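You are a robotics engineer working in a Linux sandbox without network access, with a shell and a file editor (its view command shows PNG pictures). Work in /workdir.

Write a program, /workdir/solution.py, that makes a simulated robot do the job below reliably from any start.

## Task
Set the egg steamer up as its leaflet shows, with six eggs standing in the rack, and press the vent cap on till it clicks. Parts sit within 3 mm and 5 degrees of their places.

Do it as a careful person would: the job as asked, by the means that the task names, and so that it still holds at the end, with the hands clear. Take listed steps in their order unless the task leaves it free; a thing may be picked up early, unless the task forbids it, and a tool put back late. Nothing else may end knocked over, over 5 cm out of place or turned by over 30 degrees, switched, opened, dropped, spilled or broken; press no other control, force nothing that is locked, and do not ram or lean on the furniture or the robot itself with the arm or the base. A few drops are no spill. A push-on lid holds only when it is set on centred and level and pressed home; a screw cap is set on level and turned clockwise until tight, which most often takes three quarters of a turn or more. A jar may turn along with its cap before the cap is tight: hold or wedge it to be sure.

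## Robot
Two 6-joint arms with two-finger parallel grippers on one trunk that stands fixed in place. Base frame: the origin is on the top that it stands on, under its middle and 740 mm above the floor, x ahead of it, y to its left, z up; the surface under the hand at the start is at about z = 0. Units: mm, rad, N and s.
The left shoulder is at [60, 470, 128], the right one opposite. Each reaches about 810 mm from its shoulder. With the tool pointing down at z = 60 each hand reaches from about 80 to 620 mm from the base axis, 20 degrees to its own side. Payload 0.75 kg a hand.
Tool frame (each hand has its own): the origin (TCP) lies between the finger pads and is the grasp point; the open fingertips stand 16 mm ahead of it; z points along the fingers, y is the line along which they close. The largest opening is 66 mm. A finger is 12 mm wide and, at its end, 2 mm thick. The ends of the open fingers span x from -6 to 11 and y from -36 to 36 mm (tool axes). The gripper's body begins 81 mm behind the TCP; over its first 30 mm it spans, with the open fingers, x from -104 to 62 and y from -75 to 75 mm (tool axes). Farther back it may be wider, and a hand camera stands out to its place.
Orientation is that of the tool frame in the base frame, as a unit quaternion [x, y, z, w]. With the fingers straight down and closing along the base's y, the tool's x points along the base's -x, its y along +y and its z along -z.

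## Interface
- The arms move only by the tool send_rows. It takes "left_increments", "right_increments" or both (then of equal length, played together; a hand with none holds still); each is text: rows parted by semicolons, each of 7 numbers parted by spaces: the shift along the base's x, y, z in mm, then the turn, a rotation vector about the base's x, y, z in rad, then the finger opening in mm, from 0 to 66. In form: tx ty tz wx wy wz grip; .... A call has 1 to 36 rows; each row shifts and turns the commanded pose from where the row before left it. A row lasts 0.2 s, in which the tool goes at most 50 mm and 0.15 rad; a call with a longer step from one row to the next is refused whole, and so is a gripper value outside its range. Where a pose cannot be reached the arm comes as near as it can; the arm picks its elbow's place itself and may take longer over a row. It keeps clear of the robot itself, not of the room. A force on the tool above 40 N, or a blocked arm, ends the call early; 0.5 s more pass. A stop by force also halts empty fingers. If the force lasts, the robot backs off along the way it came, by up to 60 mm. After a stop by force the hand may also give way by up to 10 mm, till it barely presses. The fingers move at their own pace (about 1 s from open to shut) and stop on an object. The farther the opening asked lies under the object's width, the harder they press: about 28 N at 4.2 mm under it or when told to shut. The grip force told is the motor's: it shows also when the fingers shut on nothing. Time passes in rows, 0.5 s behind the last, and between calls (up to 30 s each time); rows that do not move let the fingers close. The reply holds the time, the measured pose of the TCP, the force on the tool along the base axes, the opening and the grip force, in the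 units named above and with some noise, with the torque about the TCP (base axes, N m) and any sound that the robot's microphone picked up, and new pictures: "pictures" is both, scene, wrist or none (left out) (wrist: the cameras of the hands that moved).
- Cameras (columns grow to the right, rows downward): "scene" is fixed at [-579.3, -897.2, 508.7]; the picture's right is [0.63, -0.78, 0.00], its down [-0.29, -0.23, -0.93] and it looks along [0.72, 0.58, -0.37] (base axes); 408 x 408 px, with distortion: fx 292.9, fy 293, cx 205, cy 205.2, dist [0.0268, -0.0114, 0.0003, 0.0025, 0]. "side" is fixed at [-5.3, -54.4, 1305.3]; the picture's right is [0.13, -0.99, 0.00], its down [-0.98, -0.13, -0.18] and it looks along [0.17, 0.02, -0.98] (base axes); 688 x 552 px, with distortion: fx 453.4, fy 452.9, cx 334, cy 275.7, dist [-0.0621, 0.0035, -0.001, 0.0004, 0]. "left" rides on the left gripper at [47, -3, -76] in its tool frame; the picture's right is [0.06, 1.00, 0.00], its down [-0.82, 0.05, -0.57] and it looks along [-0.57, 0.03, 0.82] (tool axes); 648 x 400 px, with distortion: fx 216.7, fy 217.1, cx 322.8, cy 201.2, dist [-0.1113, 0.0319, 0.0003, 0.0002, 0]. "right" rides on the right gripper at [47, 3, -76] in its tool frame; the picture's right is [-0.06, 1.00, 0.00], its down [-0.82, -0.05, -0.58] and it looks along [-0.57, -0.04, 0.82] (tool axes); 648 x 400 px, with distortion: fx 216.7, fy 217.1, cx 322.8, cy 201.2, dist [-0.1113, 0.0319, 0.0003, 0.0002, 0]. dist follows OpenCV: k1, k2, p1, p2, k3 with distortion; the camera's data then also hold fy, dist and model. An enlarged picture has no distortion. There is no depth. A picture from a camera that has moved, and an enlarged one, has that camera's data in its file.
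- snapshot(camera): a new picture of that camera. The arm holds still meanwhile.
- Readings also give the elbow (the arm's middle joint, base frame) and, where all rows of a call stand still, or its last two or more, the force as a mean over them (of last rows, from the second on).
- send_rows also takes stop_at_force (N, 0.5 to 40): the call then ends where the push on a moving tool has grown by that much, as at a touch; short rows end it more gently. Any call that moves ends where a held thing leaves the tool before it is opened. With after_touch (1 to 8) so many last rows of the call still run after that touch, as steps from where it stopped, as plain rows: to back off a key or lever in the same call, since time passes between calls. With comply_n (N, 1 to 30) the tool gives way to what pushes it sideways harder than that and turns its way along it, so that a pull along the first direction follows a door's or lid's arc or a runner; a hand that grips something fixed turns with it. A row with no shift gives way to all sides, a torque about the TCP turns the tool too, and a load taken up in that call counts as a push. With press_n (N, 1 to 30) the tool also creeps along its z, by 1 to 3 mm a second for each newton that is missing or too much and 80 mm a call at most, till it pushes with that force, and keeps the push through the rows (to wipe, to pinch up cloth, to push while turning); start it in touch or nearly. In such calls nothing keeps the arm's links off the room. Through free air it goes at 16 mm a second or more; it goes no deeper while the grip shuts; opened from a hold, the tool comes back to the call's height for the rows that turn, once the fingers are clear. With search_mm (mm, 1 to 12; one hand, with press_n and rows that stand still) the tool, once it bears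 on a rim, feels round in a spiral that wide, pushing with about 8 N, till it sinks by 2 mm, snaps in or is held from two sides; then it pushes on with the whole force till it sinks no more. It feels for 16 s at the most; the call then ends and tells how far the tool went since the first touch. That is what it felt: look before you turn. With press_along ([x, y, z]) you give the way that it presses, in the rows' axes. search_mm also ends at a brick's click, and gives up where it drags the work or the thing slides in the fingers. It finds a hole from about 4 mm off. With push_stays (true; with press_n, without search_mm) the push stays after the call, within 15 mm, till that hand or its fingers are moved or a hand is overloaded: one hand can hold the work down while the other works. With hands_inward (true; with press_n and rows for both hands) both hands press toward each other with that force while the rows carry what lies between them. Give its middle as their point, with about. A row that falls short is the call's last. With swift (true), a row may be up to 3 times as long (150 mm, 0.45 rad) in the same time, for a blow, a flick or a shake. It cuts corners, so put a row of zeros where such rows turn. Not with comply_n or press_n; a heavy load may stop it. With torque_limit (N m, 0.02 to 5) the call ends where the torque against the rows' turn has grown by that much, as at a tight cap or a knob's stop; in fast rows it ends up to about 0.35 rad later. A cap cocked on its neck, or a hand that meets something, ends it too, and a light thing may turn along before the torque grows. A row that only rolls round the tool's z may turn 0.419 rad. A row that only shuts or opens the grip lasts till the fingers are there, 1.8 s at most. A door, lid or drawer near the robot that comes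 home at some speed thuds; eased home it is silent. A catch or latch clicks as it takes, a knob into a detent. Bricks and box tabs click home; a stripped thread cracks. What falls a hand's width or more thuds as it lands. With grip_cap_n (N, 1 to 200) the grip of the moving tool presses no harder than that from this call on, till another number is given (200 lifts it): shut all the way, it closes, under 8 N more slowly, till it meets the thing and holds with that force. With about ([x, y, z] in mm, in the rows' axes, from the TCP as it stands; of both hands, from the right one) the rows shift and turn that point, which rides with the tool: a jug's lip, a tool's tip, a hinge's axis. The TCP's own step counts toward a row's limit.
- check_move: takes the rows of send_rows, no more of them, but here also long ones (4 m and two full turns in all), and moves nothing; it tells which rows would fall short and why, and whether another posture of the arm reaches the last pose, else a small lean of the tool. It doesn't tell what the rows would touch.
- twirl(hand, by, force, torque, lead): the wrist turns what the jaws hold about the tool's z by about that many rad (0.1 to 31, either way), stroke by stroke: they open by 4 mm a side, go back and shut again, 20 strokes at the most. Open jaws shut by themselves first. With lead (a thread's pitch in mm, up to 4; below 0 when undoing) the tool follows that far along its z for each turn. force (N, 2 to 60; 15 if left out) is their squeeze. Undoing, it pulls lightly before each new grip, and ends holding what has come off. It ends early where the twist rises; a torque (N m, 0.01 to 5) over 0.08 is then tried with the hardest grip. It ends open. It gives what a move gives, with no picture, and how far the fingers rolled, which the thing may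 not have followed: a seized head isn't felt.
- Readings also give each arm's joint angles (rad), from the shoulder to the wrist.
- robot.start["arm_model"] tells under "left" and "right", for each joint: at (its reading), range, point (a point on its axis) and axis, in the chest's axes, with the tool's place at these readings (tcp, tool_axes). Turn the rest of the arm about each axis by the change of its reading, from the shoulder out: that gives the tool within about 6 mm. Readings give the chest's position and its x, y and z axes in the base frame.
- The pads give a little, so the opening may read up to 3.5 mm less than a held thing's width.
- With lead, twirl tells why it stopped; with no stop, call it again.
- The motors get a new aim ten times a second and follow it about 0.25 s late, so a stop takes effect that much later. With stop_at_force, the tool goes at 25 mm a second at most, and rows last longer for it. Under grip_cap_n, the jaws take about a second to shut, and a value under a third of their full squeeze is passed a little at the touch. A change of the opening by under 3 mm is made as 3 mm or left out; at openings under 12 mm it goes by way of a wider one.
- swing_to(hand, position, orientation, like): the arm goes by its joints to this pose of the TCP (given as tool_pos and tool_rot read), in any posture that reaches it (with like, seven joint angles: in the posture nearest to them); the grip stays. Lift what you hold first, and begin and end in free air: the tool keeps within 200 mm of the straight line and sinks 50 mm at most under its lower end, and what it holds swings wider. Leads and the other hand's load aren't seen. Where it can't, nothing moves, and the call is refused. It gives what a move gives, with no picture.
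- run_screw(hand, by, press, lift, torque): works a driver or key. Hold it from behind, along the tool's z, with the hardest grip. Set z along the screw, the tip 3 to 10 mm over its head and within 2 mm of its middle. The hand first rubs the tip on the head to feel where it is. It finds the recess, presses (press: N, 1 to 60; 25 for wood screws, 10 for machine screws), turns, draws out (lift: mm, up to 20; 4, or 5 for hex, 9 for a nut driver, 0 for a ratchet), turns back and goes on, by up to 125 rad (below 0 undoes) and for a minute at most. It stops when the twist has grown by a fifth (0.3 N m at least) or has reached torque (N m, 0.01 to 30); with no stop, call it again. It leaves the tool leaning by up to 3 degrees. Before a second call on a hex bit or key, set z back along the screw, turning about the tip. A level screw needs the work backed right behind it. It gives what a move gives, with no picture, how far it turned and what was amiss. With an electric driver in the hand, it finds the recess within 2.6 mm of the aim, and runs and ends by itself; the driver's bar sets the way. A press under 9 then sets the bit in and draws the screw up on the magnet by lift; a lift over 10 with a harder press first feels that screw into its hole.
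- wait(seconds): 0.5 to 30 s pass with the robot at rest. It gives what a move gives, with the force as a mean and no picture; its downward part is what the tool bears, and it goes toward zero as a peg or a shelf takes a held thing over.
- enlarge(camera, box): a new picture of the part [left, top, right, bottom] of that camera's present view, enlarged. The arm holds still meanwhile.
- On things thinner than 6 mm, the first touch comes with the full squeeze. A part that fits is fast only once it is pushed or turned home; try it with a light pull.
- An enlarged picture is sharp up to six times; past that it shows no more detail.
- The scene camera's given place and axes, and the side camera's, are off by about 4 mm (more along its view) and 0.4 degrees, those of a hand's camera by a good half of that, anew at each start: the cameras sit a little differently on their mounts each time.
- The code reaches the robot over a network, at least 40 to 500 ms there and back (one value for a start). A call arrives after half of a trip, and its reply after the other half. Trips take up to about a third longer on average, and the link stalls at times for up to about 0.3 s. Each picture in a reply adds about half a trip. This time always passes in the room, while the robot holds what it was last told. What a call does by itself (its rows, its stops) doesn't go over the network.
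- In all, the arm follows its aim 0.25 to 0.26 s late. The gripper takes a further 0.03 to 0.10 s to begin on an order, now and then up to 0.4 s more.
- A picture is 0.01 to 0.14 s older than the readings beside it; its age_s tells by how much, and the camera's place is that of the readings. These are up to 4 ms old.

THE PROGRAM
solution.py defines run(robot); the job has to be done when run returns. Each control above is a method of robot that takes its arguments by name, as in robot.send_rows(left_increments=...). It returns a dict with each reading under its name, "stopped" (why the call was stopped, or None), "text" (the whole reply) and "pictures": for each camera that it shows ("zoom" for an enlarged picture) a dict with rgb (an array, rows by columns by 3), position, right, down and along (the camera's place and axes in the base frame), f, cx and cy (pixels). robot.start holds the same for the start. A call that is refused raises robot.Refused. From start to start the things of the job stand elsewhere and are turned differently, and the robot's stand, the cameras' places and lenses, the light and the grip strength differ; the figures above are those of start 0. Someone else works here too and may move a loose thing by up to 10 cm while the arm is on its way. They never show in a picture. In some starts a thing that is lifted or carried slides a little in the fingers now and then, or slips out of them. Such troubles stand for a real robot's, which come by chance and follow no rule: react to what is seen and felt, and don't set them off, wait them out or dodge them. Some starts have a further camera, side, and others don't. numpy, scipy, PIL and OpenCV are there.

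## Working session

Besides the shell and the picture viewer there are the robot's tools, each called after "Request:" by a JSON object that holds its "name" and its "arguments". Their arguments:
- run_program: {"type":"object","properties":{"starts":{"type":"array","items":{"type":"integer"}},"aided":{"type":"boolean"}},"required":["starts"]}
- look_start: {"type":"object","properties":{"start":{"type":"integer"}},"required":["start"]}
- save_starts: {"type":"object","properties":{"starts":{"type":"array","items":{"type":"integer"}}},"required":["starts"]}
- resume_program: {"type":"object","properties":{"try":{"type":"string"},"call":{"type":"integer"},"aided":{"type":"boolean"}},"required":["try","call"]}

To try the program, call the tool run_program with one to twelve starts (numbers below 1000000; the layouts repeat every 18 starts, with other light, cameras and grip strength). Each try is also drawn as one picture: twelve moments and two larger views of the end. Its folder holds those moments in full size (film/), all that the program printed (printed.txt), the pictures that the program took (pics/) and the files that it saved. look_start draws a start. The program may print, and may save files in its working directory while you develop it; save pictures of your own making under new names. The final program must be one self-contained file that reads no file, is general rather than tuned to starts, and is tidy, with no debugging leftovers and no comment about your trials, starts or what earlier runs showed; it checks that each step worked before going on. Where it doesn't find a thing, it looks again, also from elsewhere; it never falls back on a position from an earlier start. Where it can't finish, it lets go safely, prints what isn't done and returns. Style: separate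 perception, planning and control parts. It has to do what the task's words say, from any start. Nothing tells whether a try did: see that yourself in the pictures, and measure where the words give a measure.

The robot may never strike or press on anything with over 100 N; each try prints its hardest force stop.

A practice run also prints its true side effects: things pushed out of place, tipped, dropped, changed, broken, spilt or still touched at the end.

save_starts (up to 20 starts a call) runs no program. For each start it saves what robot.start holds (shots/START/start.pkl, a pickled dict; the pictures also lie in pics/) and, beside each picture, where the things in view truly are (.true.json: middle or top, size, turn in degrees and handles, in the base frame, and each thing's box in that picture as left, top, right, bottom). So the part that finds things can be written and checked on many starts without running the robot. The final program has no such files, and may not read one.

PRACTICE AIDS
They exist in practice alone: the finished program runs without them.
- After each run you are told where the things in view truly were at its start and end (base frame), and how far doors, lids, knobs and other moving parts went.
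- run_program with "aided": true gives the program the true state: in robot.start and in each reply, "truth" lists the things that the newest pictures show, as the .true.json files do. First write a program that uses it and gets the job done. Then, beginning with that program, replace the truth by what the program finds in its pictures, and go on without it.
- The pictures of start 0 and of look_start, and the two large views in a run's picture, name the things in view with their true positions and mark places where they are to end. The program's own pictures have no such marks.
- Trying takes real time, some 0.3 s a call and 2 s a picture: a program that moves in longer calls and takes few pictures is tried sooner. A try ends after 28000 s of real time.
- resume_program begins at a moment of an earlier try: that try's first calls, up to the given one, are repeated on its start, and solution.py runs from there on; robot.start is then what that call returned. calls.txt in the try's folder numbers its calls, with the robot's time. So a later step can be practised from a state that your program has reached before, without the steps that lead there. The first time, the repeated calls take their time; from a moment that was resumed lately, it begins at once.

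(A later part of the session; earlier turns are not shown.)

```bash
cd /workdir; cat runs/004*/printed.txt | cut -c1-200 | head -90; ls runs/004*/pics
```

```text
/workdir/runs/004_start1 ['.link', 'solution.py', 'printed.txt', 'pics'] True
start 0.0 [335.1, 108.7, 223.4] [ 0.8   0.57 -0.34] [0.4, 0.1, -0.1] [0.92, 0.353, 0.0, 1.103, 0.0, 1.703, 0.915] 65.9 None
((0, 0, 0), 1, (0, 0, 0), 0) 0.9 [335.3, 108.7, 223.4] [ 0.8   0.57 -0.34] [-0.3, 1.1, -1.2] [0.92, 0.353, 0.0, 1.103, 0.0, 1.703, 0.915] 65.9 None
t: 0.9
left_tool_pos: [335.3, 108.7, 223.4]
left_tool_rot: [0.003, 1.0, 0.007, -0.005]
left_contact_force: [-0.3, 1.1, -1.2]
left_mean force: [-0.22, 0.57, -0.18]
left_torque: [-0.15, -0.01, -0.03]
left_width: 65.9
left_grasp_force: 0.0
left_joint angles: [0.92, 0.353, 0.0, 1.103, 0.0, 1.703, 0.915]
left_elbow: [157.0, 343.0, 389.0]
right_tool_pos: [319.5, -149.9, 247.9]
right_tool_rot: [-0.003, 1.0, -0.005, -0.004]
right_contact_force: [0.7, 0.3, 0.8]
right_mean force: [0.32, 0.19, 0.16]
right_torque: [0.0, 0.09, 0.0]
right_width: 65.9
right_grasp_force: 0.1
right_joint angles: [0.888, 0.197, 0.0, 1.25, 0.0, 1.71, 0.883]
right_elbow: [134.1, -378.9, 411.0]
left joints allow a turn about the tool's z of: [3.84, -2.094]
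chest position: [0.0, 0.1, 128.0]
chest axes: [[1.0, 0.0, 0.0], [0.0, 1.0, 0.0], [0.0, 0.0, 1.0]]
((0, 0, 0), 3, (0, 0, 0), 0) 2.3 [335.3, 108.7, 223.4] [ 0.8   0.57 -0.34] [-0.4, 0.8, 0.3] [0.92, 0.353, 0.0, 1.103, 0.0, 1.703, 0.915] 65.9 None
((0, 0, 50), 3, (0, 0, 0), 0) 3.6 [335.0, 109.3, 275.0] [ 0.69  0.46 -0.23] [-9.0, 10.2, -7.6] [0.92, 0.4, 0.0, 0.855, 0.0, 1.902, 0.915] 65.9 None
((0, 0, 0), 3, (0, 0, 0), 0) 5.0 [335.2, 109.2, 275.1] [ 0.69  0.46 -0.23] [-8.3, 11.5, -7.3] [0.92, 0.4, 0.0, 0.852, 0.0, 1.904, 0.915] 65.9 None
((0, 0, 0), 3, (0, 0, 0), 0) 6.3 [335.2, 109.1, 275.2] [ 0.69  0.34 -0.23] [-7.4, 11.0, -6.7] [0.92, 0.401, 0.0, 0.852, 0.0, 1.904, 0.915] 65.9 None
wait 9.1 [335.2, 109.1, 275.4] [ 0.69  0.46 -0.23] [-7.2, 9.4, -6.8] [0.92, 0.401, 0.0, 0.85, 0.0, 1.906, 0.915] 65.9 None
((0, 0, -50), 3, (0, 0, 0), 0) 10.4 [336.8, 106.7, 217.5] [ 1.6   1.03 -0.34] [10.4, -13.0, 4.9] [0.92, 0.375, 0.0, 1.089, -0.002, 1.712, 0.915] 65.9 None
((0, 0, 0), 3, (0, 0, 0), 0) 11.8 [336.7, 106.8, 217.5] [ 1.6   1.03 -0.34] [9.6, -12.0, 5.1] [0.92, 0.375, 0.0, 1.091, -0.002, 1.712, 0.915] 65.9 None
((1, 0, 0), 1, (0, 0, 0), 0) 12.7 [336.8, 106.6, 217.4] [ 1.49  1.03 -0.34] [8.4, -11.5, 5.0] [0.92, 0.374, 0.0, 1.091, -0.002, 1.709, 0.915] 65.9 None
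((1, 0, 0), 1, (0, 0, 0), 0) 13.7 [336.7, 106.7, 217.5] [ 1.49  1.03 -0.34] [6.6, -8.9, 3.0] [0.92, 0.374, 0.0, 1.093, -0.002, 1.709, 0.915] 65.9 None
((1, 0, 0), 1, (0, 0, 0), 0) 14.6 [337.0, 107.0, 217.6] [ 1.49  1.03 -0.34] [2.5, -4.4, -0.4] [0.92, 0.374, 0.0, 1.093, -0.002, 1.709, 0.913] 65.9 None
((1, 0, 0), 1, (0, 0, 0), 0) 15.6 [337.8, 107.4, 217.9] [ 1.49  1.03 -0.34] [-1.1, 2.2, -3.9] [0.918, 0.374, 0.0, 1.093, -0.002, 1.709, 0.911] 65.9 None
((1, 0, 0), 1, (0, 0, 0), 0) 16.5 [338.3, 107.6, 218.7] [ 1.37  0.92 -0.34] [-3.2, 4.1, -5.3] [0.916, 0.372, 0.0, 1.089, -0.002, 1.709, 0.909] 65.9 None
((1, 0, 0), 1, (0, 0, 0), 0) 17.5 [338.7, 107.4, 219.6] [ 1.26  0.8  -0.34] [-5.2, 5.5, -6.1] [0.916, 0.372, 0.0, 1.086, -0.002, 1.71, 0.909] 65.9 None
((-1, 0, 0), 1, (0, 0, 0), 0) 18.4 [338.8, 107.4, 219.9] [ 1.26  0.8  -0.34] [-0.7, 1.6, -2.0] [0.916, 0.372, 0.0, 1.086, -0.002, 1.71, 0.909] 65.9 None
((-1, 0, 0), 1, (0, 0, 0), 0) 19.4 [338.8, 107.4, 220.0] [ 1.26  0.8  -0.34] [1.2, -2.7, 0.5] [0.916, 0.372, 0.0, 1.086, -0.002, 1.71, 0.909] 65.9 None
((-1, 0, 0), 1, (0, 0, 0), 0) 20.3 [338.8, 107.4, 220.1] [ 1.26  0.8  -0.34] [5.9, -7.5, 3.6] [0.916, 0.372, 0.0, 1.086, -0.002, 1.71, 0.909] 65.9 None
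((-1, 0, 0), 1, (0, 0, 0), 0) 21.3 [338.8, 107.5, 220.1] [ 1.26  0.8  -0.34] [6.4, -8.0, 3.6] [0.916, 0.372, 0.0, 1.086, -0.002, 1.71, 0.911] 65.9 None
((-1, 0, 0), 1, (0, 0, 0), 0) 22.2 [338.0, 107.7, 219.1] [ 1.38  0.92 -0.23] [8.6, -10.6, 5.0] [0.916, 0.372, 0.0, 1.089, -0.002, 1.71, 0.911] 65.9 None
((-1, 0, 0), 1, (0, 0, 0), 0) 23.2 [337.4, 108.2, 217.8] [ 1.6   1.03 -0.23] [9.1, -12.0, 4.4] [0.918, 0.372, 0.0, 1.094, -0.002, 1.709, 0.913] 65.9 None
((-1, 0, 0), 1, (0, 0, 0), 0) 24.1 [336.3, 107.3, 217.4] [ 1.6   1.15 -0.23] [9.6, -11.9, 4.5] [0.922, 0.37, 0.0, 1.096, -0.002, 1.709, 0.915] 65.9 None
((-1, 0, 0), 1, (0, 0, 0), 0) 25.1 [335.6, 107.4, 217.5] [ 1.6   1.15 -0.23] [10.2, -12.3, 4.4] [0.922, 0.37, 0.0, 1.1, -0.002, 1.707, 0.916] 65.9 None
((0, 1, 0), 1, (0, 0, 0), 0) 26.0 [334.7, 108.3, 216.9] [ 1.6   1.15 -0.23] [10.1, -12.2, 3.7] [0.922, 0.365, 0.0, 1.108, -0.002, 1.703, 0.916] 65.9 None
((0, 1, 0), 1, (0, 0, 0), 0) 27.0 [334.7, 108.5, 217.5] [ 1.6   1.03 -0.23] [10.0, -12.1, 5.1] [0.922, 0.363, 0.0, 1.11, -0.002, 1.703, 0.916] 65.9 None
((0, 1, 0), 1, (0, 0, 0), 0) 27.9 [333.9, 109.4, 217.0] [ 1.6   1.15 -0.23] [9.2, -12.4, 5.2] [0.922, 0.358, 0.0, 1.117, -0.002, 1.7, 0.916] 65.9 None
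((0, 1, 0), 1, (0, 0, 0), 0) 28.9 [333.4, 110.2, 217.5] [ 1.6   1.15 -0.23] [9.6, -11.9, 4.4] [0.922, 0.354, 0.0, 1.121, -0.002, 1.7, 0.916] 65.9 None
((0, 1, 0), 1, (0, 0, 0), 0) 29.8 [333.2, 110.5, 217.0] [ 1.6   1.15 -0.23] [9.2, -12.5, 4.4] [0.922, 0.354, 0.0, 1.124, -0.002, 1.698, 0.916] 65.9 None
((0, 1, 0), 1, (0, 0, 0), 0) 30.8 [332.6, 111.2, 217.3] [ 1.6   1.15 -0.34] [9.1, -12.4, 5.1] [0.922, 0.351, 0.0, 1.127, -0.002, 1.698, 0.915] 65.9 None
((0, -1, 0), 1, (0, 0, 0), 0) 31.8 [332.6, 111.3, 217.3] [ 1.6   1.15 -0.34] [8.8, -11.6, 3.9] [0.922, 0.349, 0.0, 1.129, -0.002, 1.698, 0.915] 65.9 None
((0, -1, 0), 1, (0, 0, 0), 0) 32.7 [332.6, 111.4, 217.4] [ 1.6   1.15 -0.34] [5.9, -8.4, 1.6] [0.922, 0.349, 0.0, 1.129, -0.002, 1.698, 0.915] 65.9 None
((0, -1, 0), 1, (0, 0, 0), 0) 33.6 [332.6, 111.4, 217.6] [ 1.6   1.03 -0.34] [2.5, -3.1, -0.5] [0.922, 0.349, 0.0, 1.129, -0.002, 1.698, 0.915] 65.9 None
((0, -1, 0), 1, (0, 0, 0), 0) 34.6 [332.8, 111.2, 218.6] [ 1.49  1.03 -0.34] [-3.2, 4.8, -5.5] [0.922, 0.349, 0.0, 1.127, -0.002, 1.698, 0.915] 65.9 None
((0, -1, 0), 1, (0, 0, 0), 0) 35.5 [333.3, 110.4, 220.4] [ 1.26  0.8  -0.34] [-4.4, 5.9, -4.8] [0.922, 0.349, 0.0, 1.121, -0.002, 1.698, 0.916] 65.9 None
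((0, -1, 0), 1, (0, 0, 0), 0) 36.5 [333.4, 110.3, 221.6] [ 1.15  0.69 -0.23] [-4.5, 6.2, -5.7] [0.922, 0.349, 0.0, 1.117, -0.002, 1.702, 0.918] 65.9 None
((0, -1, 0), 1, (0, 0, 0), 0) 37.5 [333.4, 109.1, 223.5] [ 0.92  0.46 -0.23] [-5.5, 7.0, -4.3] [0.923, 0.349, 0.0, 1.11, -0.002, 1.702, 0.918] 65.9 None
((0, -1, 0), 1, (0, 0, 0), 0) 38.5 [333.3, 108.9, 223.5] [ 0.92  0.57 -0.23] [-2.1, 2.9, -0.3] [0.923, 0.349, 0.0, 1.11, -0.002, 1.702, 0.918] 65.9 None
((0, 0, 1), 1, (0, 0, 0), 0) 39.4 [333.3, 108.9, 223.6] [ 0.92  0.46 -0.23] [-3.9, 5.4, -4.6] [0.923, 0.349, 0.0, 1.11, -0.002, 1.702, 0.92] 65.9 None
((0, 0, 1), 1, (0, 0, 0), 0) 40.4 [333.1, 109.0, 224.5] [ 0.92  0.57 -0.23] [-5.3, 7.6, -5.3] [0.923, 0.349, 0.0, 1.107, -0.002, 1.705, 0.92] 65.9 None
((0, 0, 1), 1, (0, 0, 0), 0) 41.3 [333.1, 109.1, 225.4] [ 0.92  0.57 -0.23] [-6.4, 7.2, -7.3] [0.923, 0.349, 0.0, 1.103, -0.002, 1.707, 0.92] 65.9 None
((0, 0, 1), 1, (0, 0, 0), 0) 42.3 [333.6, 108.8, 227.7] [ 0.69  0.34 -0.23] [-6.6, 10.3, -6.1] [0.923, 0.349, 0.0, 1.096, 0.0, 1.712, 0.92] 65.9 None
((0, 0, 1), 1, (0, 0, 0), 0) 43.2 [333.3, 108.8, 228.9] [ 0.69  0.34 -0.23] [-5.9, 10.2, -5.4] [0.923, 0.349, 0.0, 1.093, 0.0, 1.716, 0.92] 65.9 None
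((0, 0, 1), 1, (0, 0, 0), 0) 44.2 [333.3, 108.7, 230.1] [ 0.69  0.34 -0.23] [-6.2, 8.2, -7.0] [0.923, 0.349, 0.0, 1.087, 0.0, 1.719, 0.92] 65.9 None
((0, 0, 1), 1, (0, 0, 0), 0) 45.1 [333.3, 108.9, 231.4] [ 0.69  0.34 -0.23] [-6.2, 10.0, -6.1] [0.923, 0.349, 0.0, 1.082, 0.0, 1.724, 0.92] 65.9 None
((0, 0, 1), 1, (0, 0, 0), 0) 46.1 [333.4, 108.7, 232.8] [ 0.69  0.34 -0.23] [-7.7, 8.9, -6.8] [0.923, 0.351, 0.0, 1.075, 0.0, 1.73, 0.92] 65.9 None
((0, 0, -1), 1, (0, 0, 0), 0) 47.1 [333.3, 108.7, 232.8] [ 0.69  0.34 -0.23] [-0.5, 2.9, 0.1] [0.923, 0.351, 0.0, 1.075, 0.0, 1.73, 0.92] 65.9 None
((0, 0, -1), 1, (0, 0, 0), 0) 48.1 [333.6, 108.2, 232.7] [ 0.57  0.34 -0.23] [1.5, -0.1, 2.9] [0.923, 0.351, 0.0, 1.075, 0.0, 1.728, 0.92] 65.9 None
((0, 0, -1), 1, (0, 0, 0), 0) 49.0 [334.0, 107.6, 232.2] [ 0.34  0.23 -0.23] [3.2, -3.6, 4.4] [0.923, 0.351, 0.0, 1.075, 0.0, 1.723, 0.92] 65.9 None
((0, 0, -1), 1, (0, 0, 0), 0) 50.0 [333.9, 107.5, 231.6] [ 0.34  0.23 -0.23] [3.4, -4.0, 3.6] [0.923, 0.351, 0.0, 1.079, 0.0, 1.721, 0.92] 65.9 None
((0, 0, -1), 1, (0, 0, 0), 0) 50.9 [334.2, 107.1, 230.6] [ 0.34  0.34 -0.23] [3.2, -3.6, 4.5] [0.923, 0.353, 0.0, 1.08, 0.0, 1.717, 0.92] 65.9 None
((0, 0, -1), 1, (0, 0, 0), 0) 51.9 [334.1, 106.9, 229.6] [ 0.34  0.34 -0.23] [2.6, -3.2, 4.4] [0.923, 0.353, 0.0, 1.084, 0.0, 1.714, 0.92] 65.9 None
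((0, 0, -1), 1, (0, 0, 0), 0) 52.8 [334.2, 106.9, 228.2] [ 0.46  0.34 -0.23] [4.0, -4.3, 3.7] [0.925, 0.353, 0.0, 1.089, 0.0, 1.712, 0.92] 65.9 None
((0, 0, -1), 1, (0, 0, 0), 0) 53.8 [333.9, 107.0, 227.3] [ 0.46  0.34 -0.23] [3.5, -5.1, 3.9] [0.925, 0.353, 0.0, 1.093, 0.0, 1.709, 0.92] 65.9 None
((0, 0, -1), 1, (0, 0, 0), 0) 54.7 [333.9, 107.0, 225.2] [ 0.57  0.46 -0.23] [2.7, -4.9, 5.1] [0.925, 0.353, 0.0, 1.1, 0.0, 1.703, 0.92] 65.9 None
((0, 0, -1), 1, (0, 0, 0), 0) 55.7 [334.0, 107.1, 224.0] [ 0.57  0.46 -0.23] [3.4, -4.2, 4.3] [0.925, 0.353, 0.0, 1.103, 0.0, 1.7, 0.92] 65.9 None
((-100, 0, 0), 4, (0, 0, 0), 0) 57.2 [234.2, 105.3, 219.7] [ 1.38  0.69 -0.46] [5.2, -11.8, 4.0] [1.126, 0.171, 0.0, 1.382, 0.0, 1.616, 1.119] 65.9 None
((0, 0, 0), 3, (0, 0, 0), 0) 58.6 [233.9, 105.8, 219.3] [ 1.38  0.69 -0.34] [5.1, -10.8, 3.8] [1.126, 0.169, 0.0, 1.386, 0.0, 1.614, 1.119] 65.9 None
((100, 0, 0), 4, (0, 0, 0), 0) 60.1 [331.1, 109.0, 222.7] [0.57 0.34 0.  ] [-6.8, 8.8, -4.5] [0.927, 0.337, 0.0, 1.129, 0.0, 1.688, 0.925] 65.9 None
((0, 0, 0), 3, (0, 0, 0), 0) 61.5 [331.4, 108.7, 222.8] [ 0.57  0.34 -0.11] [-7.7, 8.5, -5.1] [0.927, 0.34, 0.0, 1.126, 0.0, 1.689, 0.925] 65.9 None
((0, 0, 0), 4, (0, 0, 0.5), 0) 63.0 [331.8, 108.1, 223.5] [ 0.81  0.23 27.91] [-7.3, 10.0, -6.4] [0.927, 0.344, 0.0, 1.117, 0.0, 1.695, 1.414] 65.9 None
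((0, 0, 0), 4, (0, 0, -0.5), 0) 64.6 [331.9, 107.9, 223.5] [0.69 0.46 0.  ] [-7.5, 10.6, -6.8] [0.927, 0.346, 0.0, 1.115, 0.0, 1.696, 0.925] 65.9 None
((0, 0, 0), 4, (0, 0.3, 0), 0) 66.1 [332.4, 107.1, 222.7] [ 0.69 17.25 -0.11] [-8.7, 10.5, -6.0] [0.833, 0.508, 0.0, 0.888, 0.232, 1.951, 0.894] 65.9 None
((0, 0, 0), 4, (0, -0.3, 0), 0) 67.7 [334.1, 104.3, 215.0] [ 1.37  1.49 -0.34] [9.4, -12.1, 4.8] [0.925, 0.375, 0.0, 1.098, 0.007, 1.703, 0.92] 65.9 None
((0, 0, 0), 1, (0, 0, 0), 0) 69.5 [334.1, 105.1, 215.0] [ 1.37  1.15 -0.34] [7.0, -10.3, 3.1] [0.925, 0.372, 0.0, 1.105, 0.002, 1.7, 0.92] 0.0 None
t: 69.5
left_tool_pos: [334.1, 105.1, 215.0]
left_tool_rot: [0.003, 1.0, 0.012, -0.01]
000_left.json
000_left.png
000_right.json
000_right.png
000_scene.json
000_scene.png
000_side.json
000_side.png
074_left.json
074_left.png
076_left.json
076_left.png
077_left.json
077_left.png
```

```bash
cd /workdir; python3 -c "
import cv2,numpy as np
a=[cv2.imread(f'runs/004_start1/pics/{n}_left.png') for n in ('000','074','076','077')]
cv2.imwrite('tmp/a.png',np.vstack([np.hstack(a[:2]),np.hstack(a[2:])]))
a=[cv2.imread(f'runs/002_start0/pics/00{n}_zoom.png') for n in (2,3,4,5)]
a=[cv2.resize(x,(688,540)) for x in a]
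cv2.imwrite('tmp/b.png',np.vstack([np.hstack(a[:2]),np.hstack(a[2:])]))
"
```

```text
(no output)
```

View /workdir/tmp/a.png

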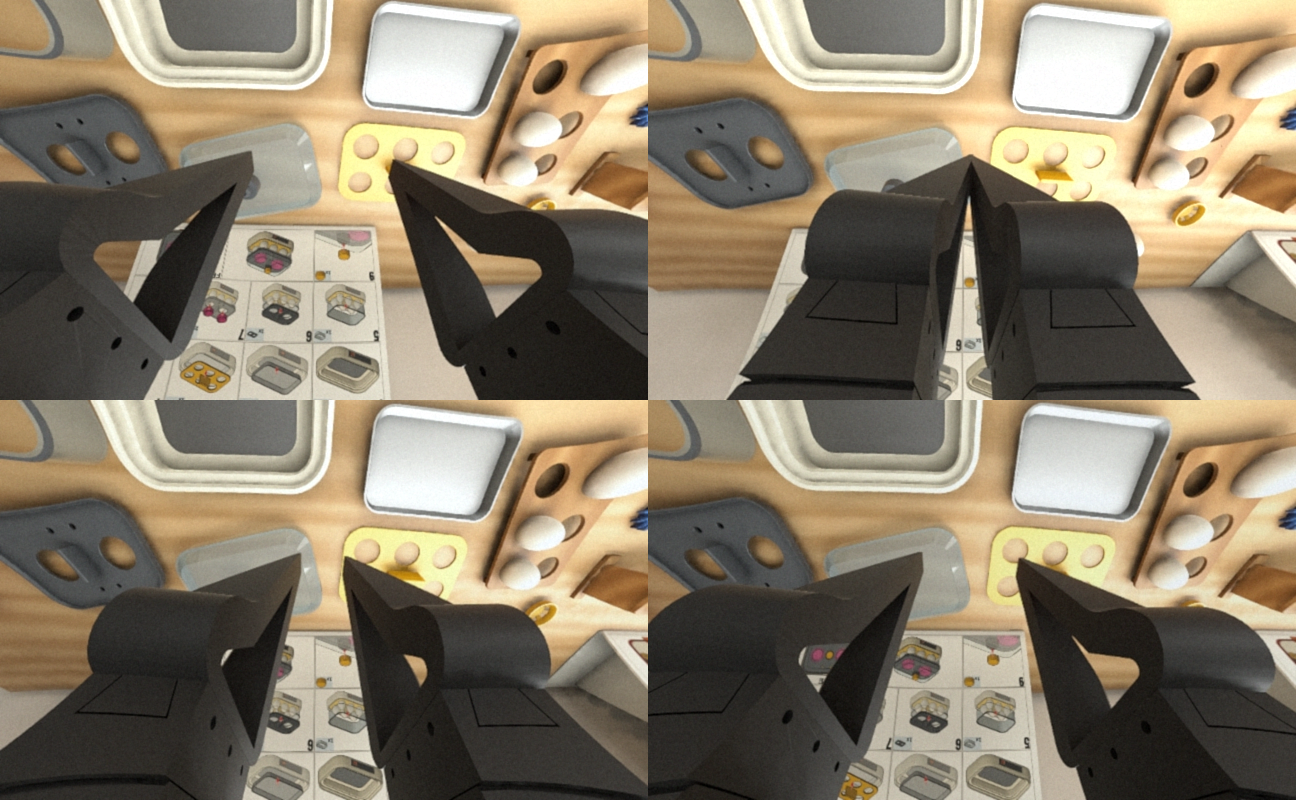

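View /workdir/tmp/b.png

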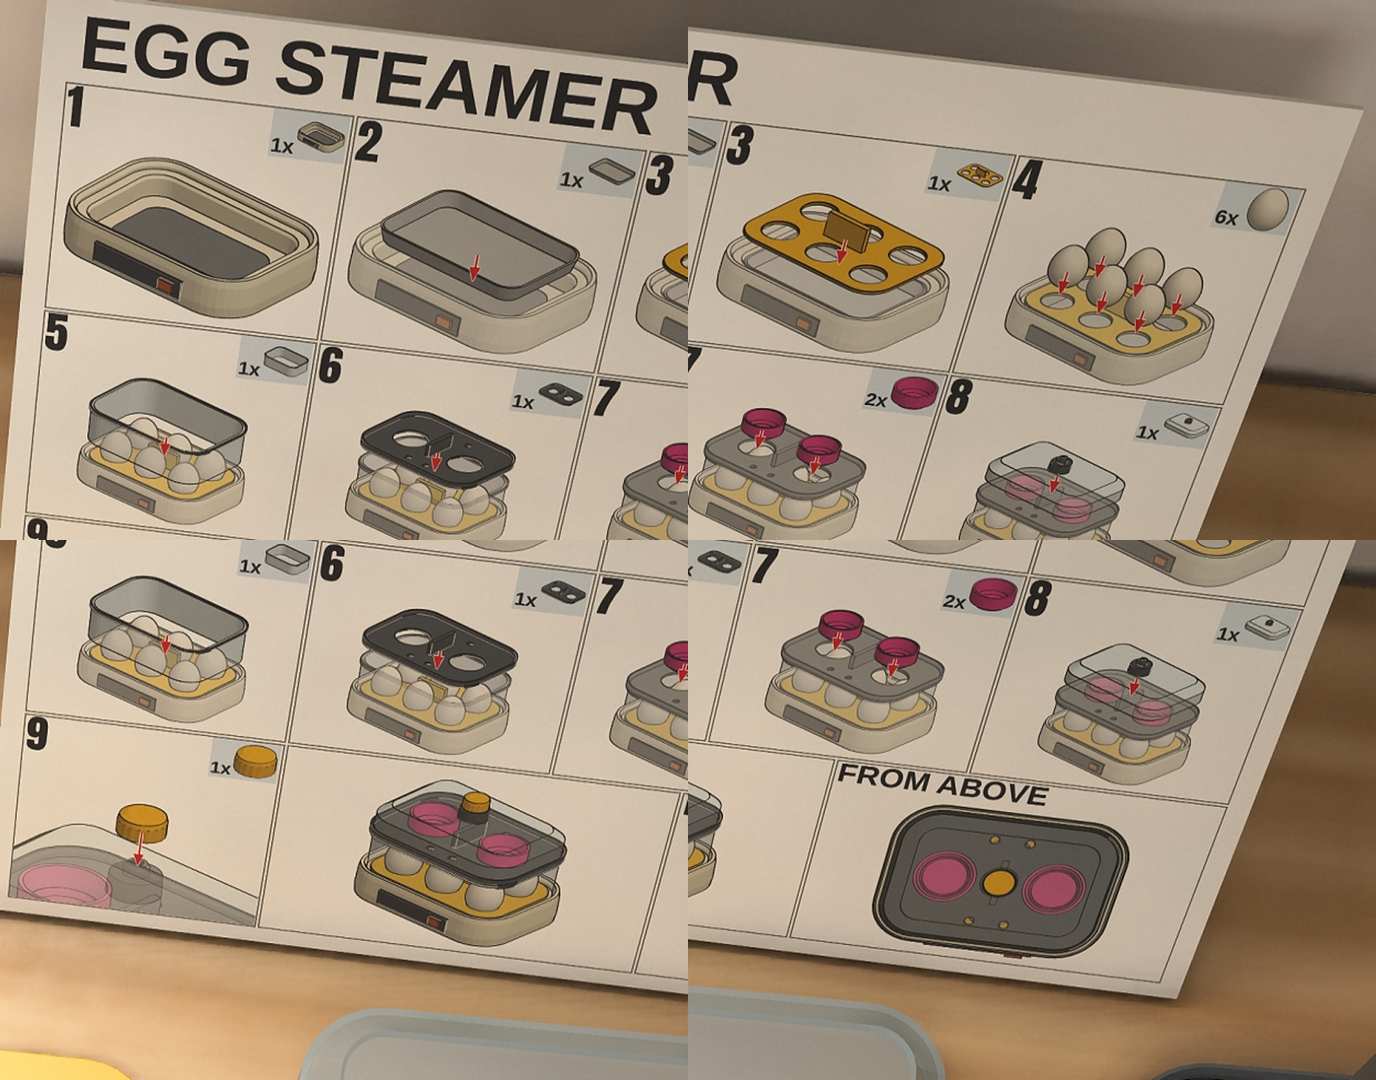

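```bash
mkdir -p /workdir/dev; cd /workdir; cat > dev/lib0.py <<'E'
import numpy as np, pickle, cv2
from scipy.spatial.transform import Rotation as Rot
def pose(R=None,p=(0,0,0)):
    T=np.eye(4)
    if R is not None: T[:3,:3]=R
    T[:3,3]=p; return T
def inv(T):
    R=T[:3,:3].T; return pose(R,-R@T[:3,3])
def rv(v): return cv2.Rodrigues(np.asarray(v,float))[0]
def lg(R): return Rot.from_matrix(R).as_rotvec()
def rz(a): return rv([0,0,a])
DOWN=np.diag([-1.,1,-1])
def down(yaw,tilt=0.):
    return rz(yaw)@rv([0,-tilt,0])@DOWN
def app(T,P): return np.asarray(P)@T[:3,:3].T+T[:3,3]
class Kin:
    def __init__(s,start,hand):
        m=start['arm_model'][hand]; c=np.array(start['chest position'])
        s.idx=[0,1,3,4,5,6]
        s.at=np.array(m['at'])[s.idx]; s.rng=np.array(m['range'])[s.idx]
        s.pt=np.array(m['point'])[s.idx]+np.round(c); s.ax=np.array(m['axis'])[s.idx]; s.ax/=np.linalg.norm(s.ax,axis=1)[:,None]
        s.T0=pose(Rot.from_matrix(np.array(m['tool_axes']).T).as_matrix(),np.array(m['tcp'])+np.round(c))
    def fk(s,q,jac=False):
        T=np.eye(4); A=[];P=[]
        for i in range(6):
            A.append(T[:3,:3]@s.ax[i]);P.append(app(T,s.pt[i]))
            R=rv(s.ax[i]*(q[i]-s.at[i])); T=T@pose(R,s.pt[i]-R@s.pt[i])
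        T=T@s.T0
        if not jac: return T
        A=np.array(A);P=np.array(P)
        return T,np.vstack([np.cross(A,T[:3,3]-P).T,A.T])
    def ik(s,T,q):
        q=np.array(q,float)
        for _ in range(60):
            F,J=s.fk(q,True); e=np.r_[T[:3,3]-F[:3,3],200*lg(T[:3,:3]@F[:3,:3].T)]
            if np.abs(e).max()<.01: return q
            J=J.copy();J[3:]*=200
            d=np.linalg.solve(J.T@J+10*np.eye(6),J.T@e); q+=d*min(1,.4/np.abs(d).max())
        return None
class Arm:
    def __init__(s,robot,hand):
        s.r=robot;s.h=hand;s.kin=Kin(robot.start,hand) if 'arm_model' in robot.start else None
        s.grip=66;s.read(robot.start);s.cmd=s.T.copy()
    def read(s,r):
        h=s.h;s.last=r;s.T=pose(Rot.from_quat(r[h+'_tool_rot']).as_matrix(),r[h+'_tool_pos'])
        s.q=np.array(r[h+'_joint angles'])[[0,1,3,4,5,6]];s.F=np.array(r[h+'_contact_force']);s.w=r[h+'_width'];s.tq=np.array(r[h+'_torque'])
    def rows(s,T,step=35,rot=.13):
        d=T[:3,3]-s.cmd[:3,3];w=lg(T[:3,:3]@s.cmd[:3,:3].T)
        n=int(max(1,np.ceil(np.linalg.norm(d)/step),np.ceil(np.linalg.norm(w)/rot)))
        s.cmd=T.copy()
        return [np.r_[d/n,w/n,s.grip]]*n
    def send(s,rows,**k):
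        for i in range(0,len(rows),36):
            r=s.r.send_rows(**{s.h+'_increments':';'.join(' '.join('%.5f'%v for v in x) for x in rows[i:i+36])},**k);s.read(r)
            if r['stopped']: print('STOP',r['stopped']);break
        return r
    def go(s,*Ts,step=35,**k):
        rows=[]
        for T in Ts: rows+=s.rows(T,step)
        return s.send(rows,**k)
    def turn_to(s,p,yaw,tilt=0,**k):
        """go with the wrist roll kept in range"""
        T=pose(down(yaw,tilt),p)
        sh=s.kin.pt[1]
        def az(p): return np.arctan2(p[1]-sh[1],p[0]-sh[0])
        wrap=lambda a:(a+np.pi)%(2*np.pi)-np.pi
        y0=np.arctan2(-s.cmd[1,0],-s.cmd[0,0]); y0=np.arctan2(-s.cmd[0,1],s.cmd[1,1])
        t0=lg(rz(-y0)@s.cmd[:3,:3]@DOWN)[1]*-1
        p0=s.cmd[:3,3].copy();r0=wrap(y0-az(p0));r1=wrap(yaw-az(p))
        ra0=np.hypot(*(p0-sh)[:2]);ra1=np.hypot(*(np.array(p)-sh)[:2])
        Ts=[]
        for u in np.linspace(0,1,7)[1:]:
            a=az(p0)+(az(p)-az(p0))*u;ra=ra0+(ra1-ra0)*u
            Ts.append(pose(down(a+r0+(r1-r0)*u,t0+(tilt-t0)*u),[sh[0]+ra*np.cos(a),sh[1]+ra*np.sin(a),p0[2]+(p[2]-p0[2])*u]))
        return s.go(*Ts,**k)
class Cam:
    def __init__(s,d):
        s.rgb=d['rgb'];s.f=np.array([d['f'],d.get('fy',d['f'])]);s.c=np.array([d['cx'],d['cy']]);s.dist=np.array(d.get('dist',[0]*5),float)
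        s.T=pose(Rot.from_matrix(np.array([d['right'],d['down'],d['along']]).T).as_matrix(),d['position'])
    def pc(s,P):
        z=np.maximum(P[...,2],1e-3);x=P[...,0]/z;y=P[...,1]/z;r=x*x+y*y;k1,k2,p1,p2,k3=s.dist
        g=1+r*(k1+r*(k2+r*k3))
        return np.stack([x*g+2*p1*x*y+p2*(r+2*x*x),y*g+p1*(r+2*y*y)+2*p2*x*y],-1)*s.f+s.c
    def proj(s,P): return s.pc(app(inv(s.T),P))
    def ray(s,uv):
        uv=np.asarray(uv,float).reshape(-1,1,2);K=np.array([[s.f[0],0,s.c[0]],[0,s.f[1],s.c[1]],[0,0,1]])
        n=cv2.undistortPointsIter(uv,K,s.dist,None,None,(3,30,1e-6)).reshape(-1,2)
        return np.c_[n,np.ones(len(n))]@s.T[:3,:3].T
    def hit(s,uv,z):
        r=s.ray(uv);return s.T[:3,3]+r*((z-s.T[2,3])/r[:,2])[:,None]
def box_of(cam,P,m=10):
    uv=cam.proj(P);h,w=cam.rgb.shape[:2]
    a=np.maximum(uv.min(0)-m,0);b=np.minimum(uv.max(0)+m,[w,h]);return [int(a[0]),int(a[1]),int(b[0]),int(b[1])]
def corners(o):
    s=np.array(o['size'])/2
    return np.array([[x,y,z] for x in(-1,1) for y in(-1,1) for z in(-1,1)])*s@rz(np.radians(o['yaw'])).T+o['centre']
E
cat > solution.py <<'E'
import sys; sys.path.insert(0,'/workdir/dev')
from lib0 import *
def run(robot):
    A={h:Arm(robot,h) for h in('left','right')}
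    tr=robot.start['truth']; log=[]
    A['left'].turn_to([300,600,300],0.3); A['right'].turn_to([300,-600,300],-0.3)
    side=Cam(robot.start['pictures']['side'])
    seen=set()
    for o in tr:
        if o['name'] in seen or 'leaflet' in o['name']: continue
        seen.add(o['name'])
        b=box_of(side,corners(o),8); c=[(b[0]+b[2])//2,(b[1]+b[3])//2]
        b=[min(b[0],c[0]-55),min(b[1],c[1]-45),max(b[2],c[0]+55),max(b[3],c[1]+45)]
        try:
            r=robot.enlarge(camera='side',box=b); log.append(dict(name=o['name'],o=o,cam='side',zoom=r['pictures']['zoom']))
        except robot.Refused as e: print(e)
    def look(h,o,yaw,dist,el):
        a=A[h]; c=np.array(o['centre'],float)
        # direction 7 deg ahead of the tool axis points at the thing
        tilt=np.radians(90-el-9)
        R=down(yaw,tilt); d=np.array([np.cos(yaw)*np.cos(np.radians(el)),np.sin(yaw)*np.cos(np.radians(el)),-np.sin(np.radians(el))])
        p=c-d*dist-R@[47,0,-76]
        if a.kin.ik(pose(R,p),a.q) is None: print('no ik',o['name'],yaw); return
        hi=max(p[2],a.cmd[2,3])
        r=a.turn_to(p,yaw,tilt)
        r=a.send([np.r_[np.zeros(6),66]]*2,pictures='wrist')
        cam=Cam(r['pictures'][h]); b=box_of(cam,corners(o),25)
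        z=robot.enlarge(camera=h,box=b)
        log.append(dict(name=o['name'],o=o,cam=h,full=r['pictures'][h],zoom=z['pictures']['zoom'],T=a.T,q=a.q,cmd=a.cmd.copy(),F=a.F,tq=a.tq))
        print(o['name'],h,b,z['text'][-80:])
    g=lambda n,i=0:[o for o in tr if o['name']==n][i]
    for h,names in(('left',['steamer base','water dish','egg rack','white egg']),('right',['steamer base','steamer lid','upper tier','clear collar','omelette cup','vent cap'])):
        sh=A[h].kin.pt[1]
        for n in names:
            o=g(n,2 if n=='white egg' else 1 if n=='omelette cup' else 0); az=np.arctan2(o['centre'][1]-sh[1],o['centre'][0]-sh[0])
            big=o['size'][0]>100
            look(h,o,az,300 if big else 220,81)
            look(h,o,az,300 if big else 240,48)
            look(h,o,az+(1.2 if h=='right' else -1.2),300 if big else 230,62)
        A[h].turn_to([300,600 if h=='left' else -600,300],0)
    pickle.dump(log,open('log.pkl','wb'))
E
```

```text
(no output)
```

Request:
{"name": "run_program", "arguments": {"starts": [1], "aided": true}}

```text
start 1: the program ran to its end; ended at 150 s after 97 calls; force stops 0; side effects: none; picture: runs/005_start1/film.png
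truly, at the start (base frame, mm): steamer base middle [237.0, 14.0, 26.0], turned -92.0 degrees; water dish middle [286.0, 246.0, 10.0], turned -92.0 degrees; egg rack middle [425.0, 235.0, 17.0], turned -92.0 degrees; clear collar middle [223.0, -231.0, 30.0], turned -88.0 degrees; upper tier middle [406.0, -229.0, 18.0], turned -78.0 degrees; omelette cup middle [181.0, -395.0, 13.0], turned -82.0 degrees; omelette cup middle [466.0, -451.0, 13.0], turned 142.0 degrees; steamer lid middle [438.0, 12.0, 32.0], turned -78.0 degrees; white egg middle [284.0, 448.0, 36.0], turned 4.0 degrees; white egg middle [38.0, 164.0, 28.0], turned 124.0 degrees; white egg middle [553.0, 410.0, 28.0], turned 1.0 degrees; white egg middle [116.0, 298.0, 28.0], turned -125.0 degrees; white egg middle [348.0, 394.0, 36.0], turned 4.0 degrees; white egg middle [407.0, 399.0, 36.0], turned 4.0 degrees; vent cap middle [360.0, -440.0, 8.0], turned -170.0 degrees; steamer leaflet middle [637.0, 4.0, 133.0], turned -90.0 degrees
truly, at the end (base frame, mm): steamer base middle [237.0, 14.0, 26.0], turned -92.0 degrees; water dish middle [286.0, 246.0, 10.0], turned -92.0 degrees; egg rack middle [425.0, 235.0, 17.0], turned -92.0 degrees; clear collar middle [223.0, -231.0, 30.0], turned -88.0 degrees; upper tier middle [406.0, -229.0, 18.0], turned -78.0 degrees; omelette cup middle [181.0, -395.0, 13.0], turned -82.0 degrees; omelette cup middle [466.0, -451.0, 13.0], turned 142.0 degrees; steamer lid middle [438.0, 12.0, 32.0], turned -78.0 degrees; white egg middle [284.0, 448.0, 36.0], turned 4.0 degrees; white egg middle [38.0, 164.0, 28.0], turned 124.0 degrees; white egg middle [553.0, 410.0, 28.0], turned 1.0 degrees; white egg middle [116.0, 298.0, 28.0], turned -125.0 degrees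; white egg middle [348.0, 394.0, 36.0], turned 4.0 degrees; white egg middle [407.0, 399.0, 36.0], turned 4.0 degrees; vent cap middle [360.0, -440.0, 8.0], turned -170.0 degrees; funnel middle [425.0, 607.0, 61.0], turned -90.0 degrees
steamer base left [213, 0, 461, 219] 1.65 times; it has an f, cx and cy of its own
steamer base left [221, 0, 467, 194] 1.85 times; it has an f, cx and cy of its own
steamer base left [192, 0, 453, 203] 1.77 times; it has an f, cx and cy of its own
water dish left [223, 0, 431, 191] 1.88 times; it has an f, cx and cy of its own
water dish left [226, 0, 431, 167] 2.13 times; it has an f, cx and cy of its own
water dish left [232, 0, 405, 179] 2.00 times; it has an f, cx and cy of its own
egg rack left [207, 0, 436, 197] 1.83 times; it has an f, cx and cy of its own
egg rack left [210, 0, 436, 175] 2.03 times; it has an f, cx and cy of its own
egg rack left [230, 0, 412, 184] 1.95 times; it has an f, cx and cy of its own
white egg left [271, 45, 376, 156] 3.30 times; it has an f, cx and cy of its own
white egg left [273, 36, 371, 159] 2.97 times; it has an f, cx and cy of its own
white egg left [275, 30, 385, 159] 2.81 times; it has an f, cx and cy of its own
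steamer base right [186, 0, 427, 218] 1.66 times; it has an f, cx and cy of its own
steamer base right [178, 0, 417, 195] 1.84 times; it has an f, cx and cy of its own
steamer base right [187, 0, 452, 204] 1.77 times; it has an f, cx and cy of its own
no ik steamer lid 0.9057440156213147
steamer lid right [200, 0, 441, 195] 1.84 times; it has an f, cx and cy of its own
no ik steamer lid 2.1057440156213145
upper tier right [204, 0, 446, 199] 1.81 times; it has an f, cx and cy of its own
upper tier right [210, 0, 449, 178] 2.00 times; it has an f, cx and cy of its own
upper tier right [206, 0, 415, 190] 1.89 times; it has an f, cx and cy of its own
clear collar right [190, 0, 437, 214] 1.69 times; it has an f, cx and cy of its own
clear collar right [191, 0, 429, 187] 1.91 times; it has an f, cx and cy of its own
clear collar right [215, 0, 445, 200] 1.80 times; it has an f, cx and cy of its own
omelette cup right [252, 31, 389, 171] 2.60 times; it has an f, cx and cy of its own
omelette cup right [258, 31, 386, 159] 2.83 times; it has an f, cx and cy of its own
omelette cup right [256, 31, 378, 159] 2.83 times; it has an f, cx and cy of its own
vent cap right [276, 53, 364, 144] 4.02 times; it has an f, cx and cy of its own
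vent cap right [278, 52, 361, 139] 4.19 times; it has an f, cx and cy of its own
vent cap right [267, 47, 360, 144] 3.75 times; it has an f, cx and cy of its own
```

```bash
cd /workdir; cat > dev/mont.py <<'E'
import cv2,numpy as np
def mont(ims,path,cols=3,w=460,h=400,rgb=True,labels=None):
    out=[]
    for i,im in enumerate(ims):
        s=min(w/im.shape[1],h/im.shape[0]); x=cv2.resize(im,None,fx=s,fy=s,interpolation=cv2.INTER_AREA if s<1 else cv2.INTER_CUBIC)
        if x.ndim==2: x=np.dstack([x]*3)
        c=np.zeros((h,w,3),np.uint8); c[:x.shape[0],:x.shape[1]]=x[:h,:w,::-1] if rgb else x[:h,:w]
        if labels: cv2.putText(c,str(labels[i]),(4,16),0,.55,(0,0,0),3);cv2.putText(c,str(labels[i]),(4,16),0,.55,(0,255,255),1)
        out.append(c)
    while len(out)%cols: out.append(np.zeros((h,w,3),np.uint8))
    cv2.imwrite(path,np.vstack([np.hstack(out[i:i+cols]) for i in range(0,len(out),cols)]))
E
python3 -c "
import sys;sys.path.insert(0,'dev')
from mont import *;import pickle
L=pickle.load(open('runs/005_start1/log.pkl','rb'))
W=[(i,l) for i,l in enumerate(L) if l['cam']!='side']
print([(i,l['name'],l['zoom']['rgb'].shape) for i,l in enumerate(L)])
for k in range(3):
  S=W[k*9:k*9+9] if k<1 else (W[9:12]+W[15:22])[:9] if k==1 else W[19:]
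  mont([l['zoom']['rgb'] for i,l in S],f'tmp/m{k}.png',labels=[i for i,l in S])
"
```

```text
[(0, 'steamer base', (548, 688, 3)), (1, 'water dish', (548, 688, 3)), (2, 'egg rack', (548, 688, 3)), (3, 'clear collar', (548, 688, 3)), (4, 'upper tier', (548, 688, 3)), (5, 'omelette cup', (548, 688, 3)), (6, 'steamer lid', (548, 688, 3)), (7, 'white egg', (548, 688, 3)), (8, 'vent cap', (548, 688, 3)), (9, 'steamer base', (398, 648, 3)), (10, 'steamer base', (398, 648, 3)), (11, 'steamer base', (398, 648, 3)), (12, 'water dish', (398, 648, 3)), (13, 'water dish', (398, 648, 3)), (14, 'water dish', (398, 648, 3)), (15, 'egg rack', (398, 648, 3)), (16, 'egg rack', (398, 648, 3)), (17, 'egg rack', (398, 648, 3)), (18, 'white egg', (398, 648, 3)), (19, 'white egg', (398, 648, 3)), (20, 'white egg', (398, 648, 3)), (21, 'steamer base', (398, 648, 3)), (22, 'steamer base', (398, 648, 3)), (23, 'steamer base', (398, 648, 3)), (24, 'steamer lid', (398, 648, 3)), (25, 'upper tier', (398, 648, 3)), (26, 'upper tier', (398, 648, 3)), (27, 'upper tier', (398, 648, 3)), (28, 'clear collar', (398, 648, 3)), (29, 'clear collar', (398, 648, 3)), (30, 'clear collar', (398, 648, 3)), (31, 'omelette cup', (398, 648, 3)), (32, 'omelette cup', (398, 648, 3)), (33, 'omelette cup', (398, 648, 3)), (34, 'vent cap', (398, 648, 3)), (35, 'vent cap', (398, 648, 3)), (36, 'vent cap', (398, 648, 3))]
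```

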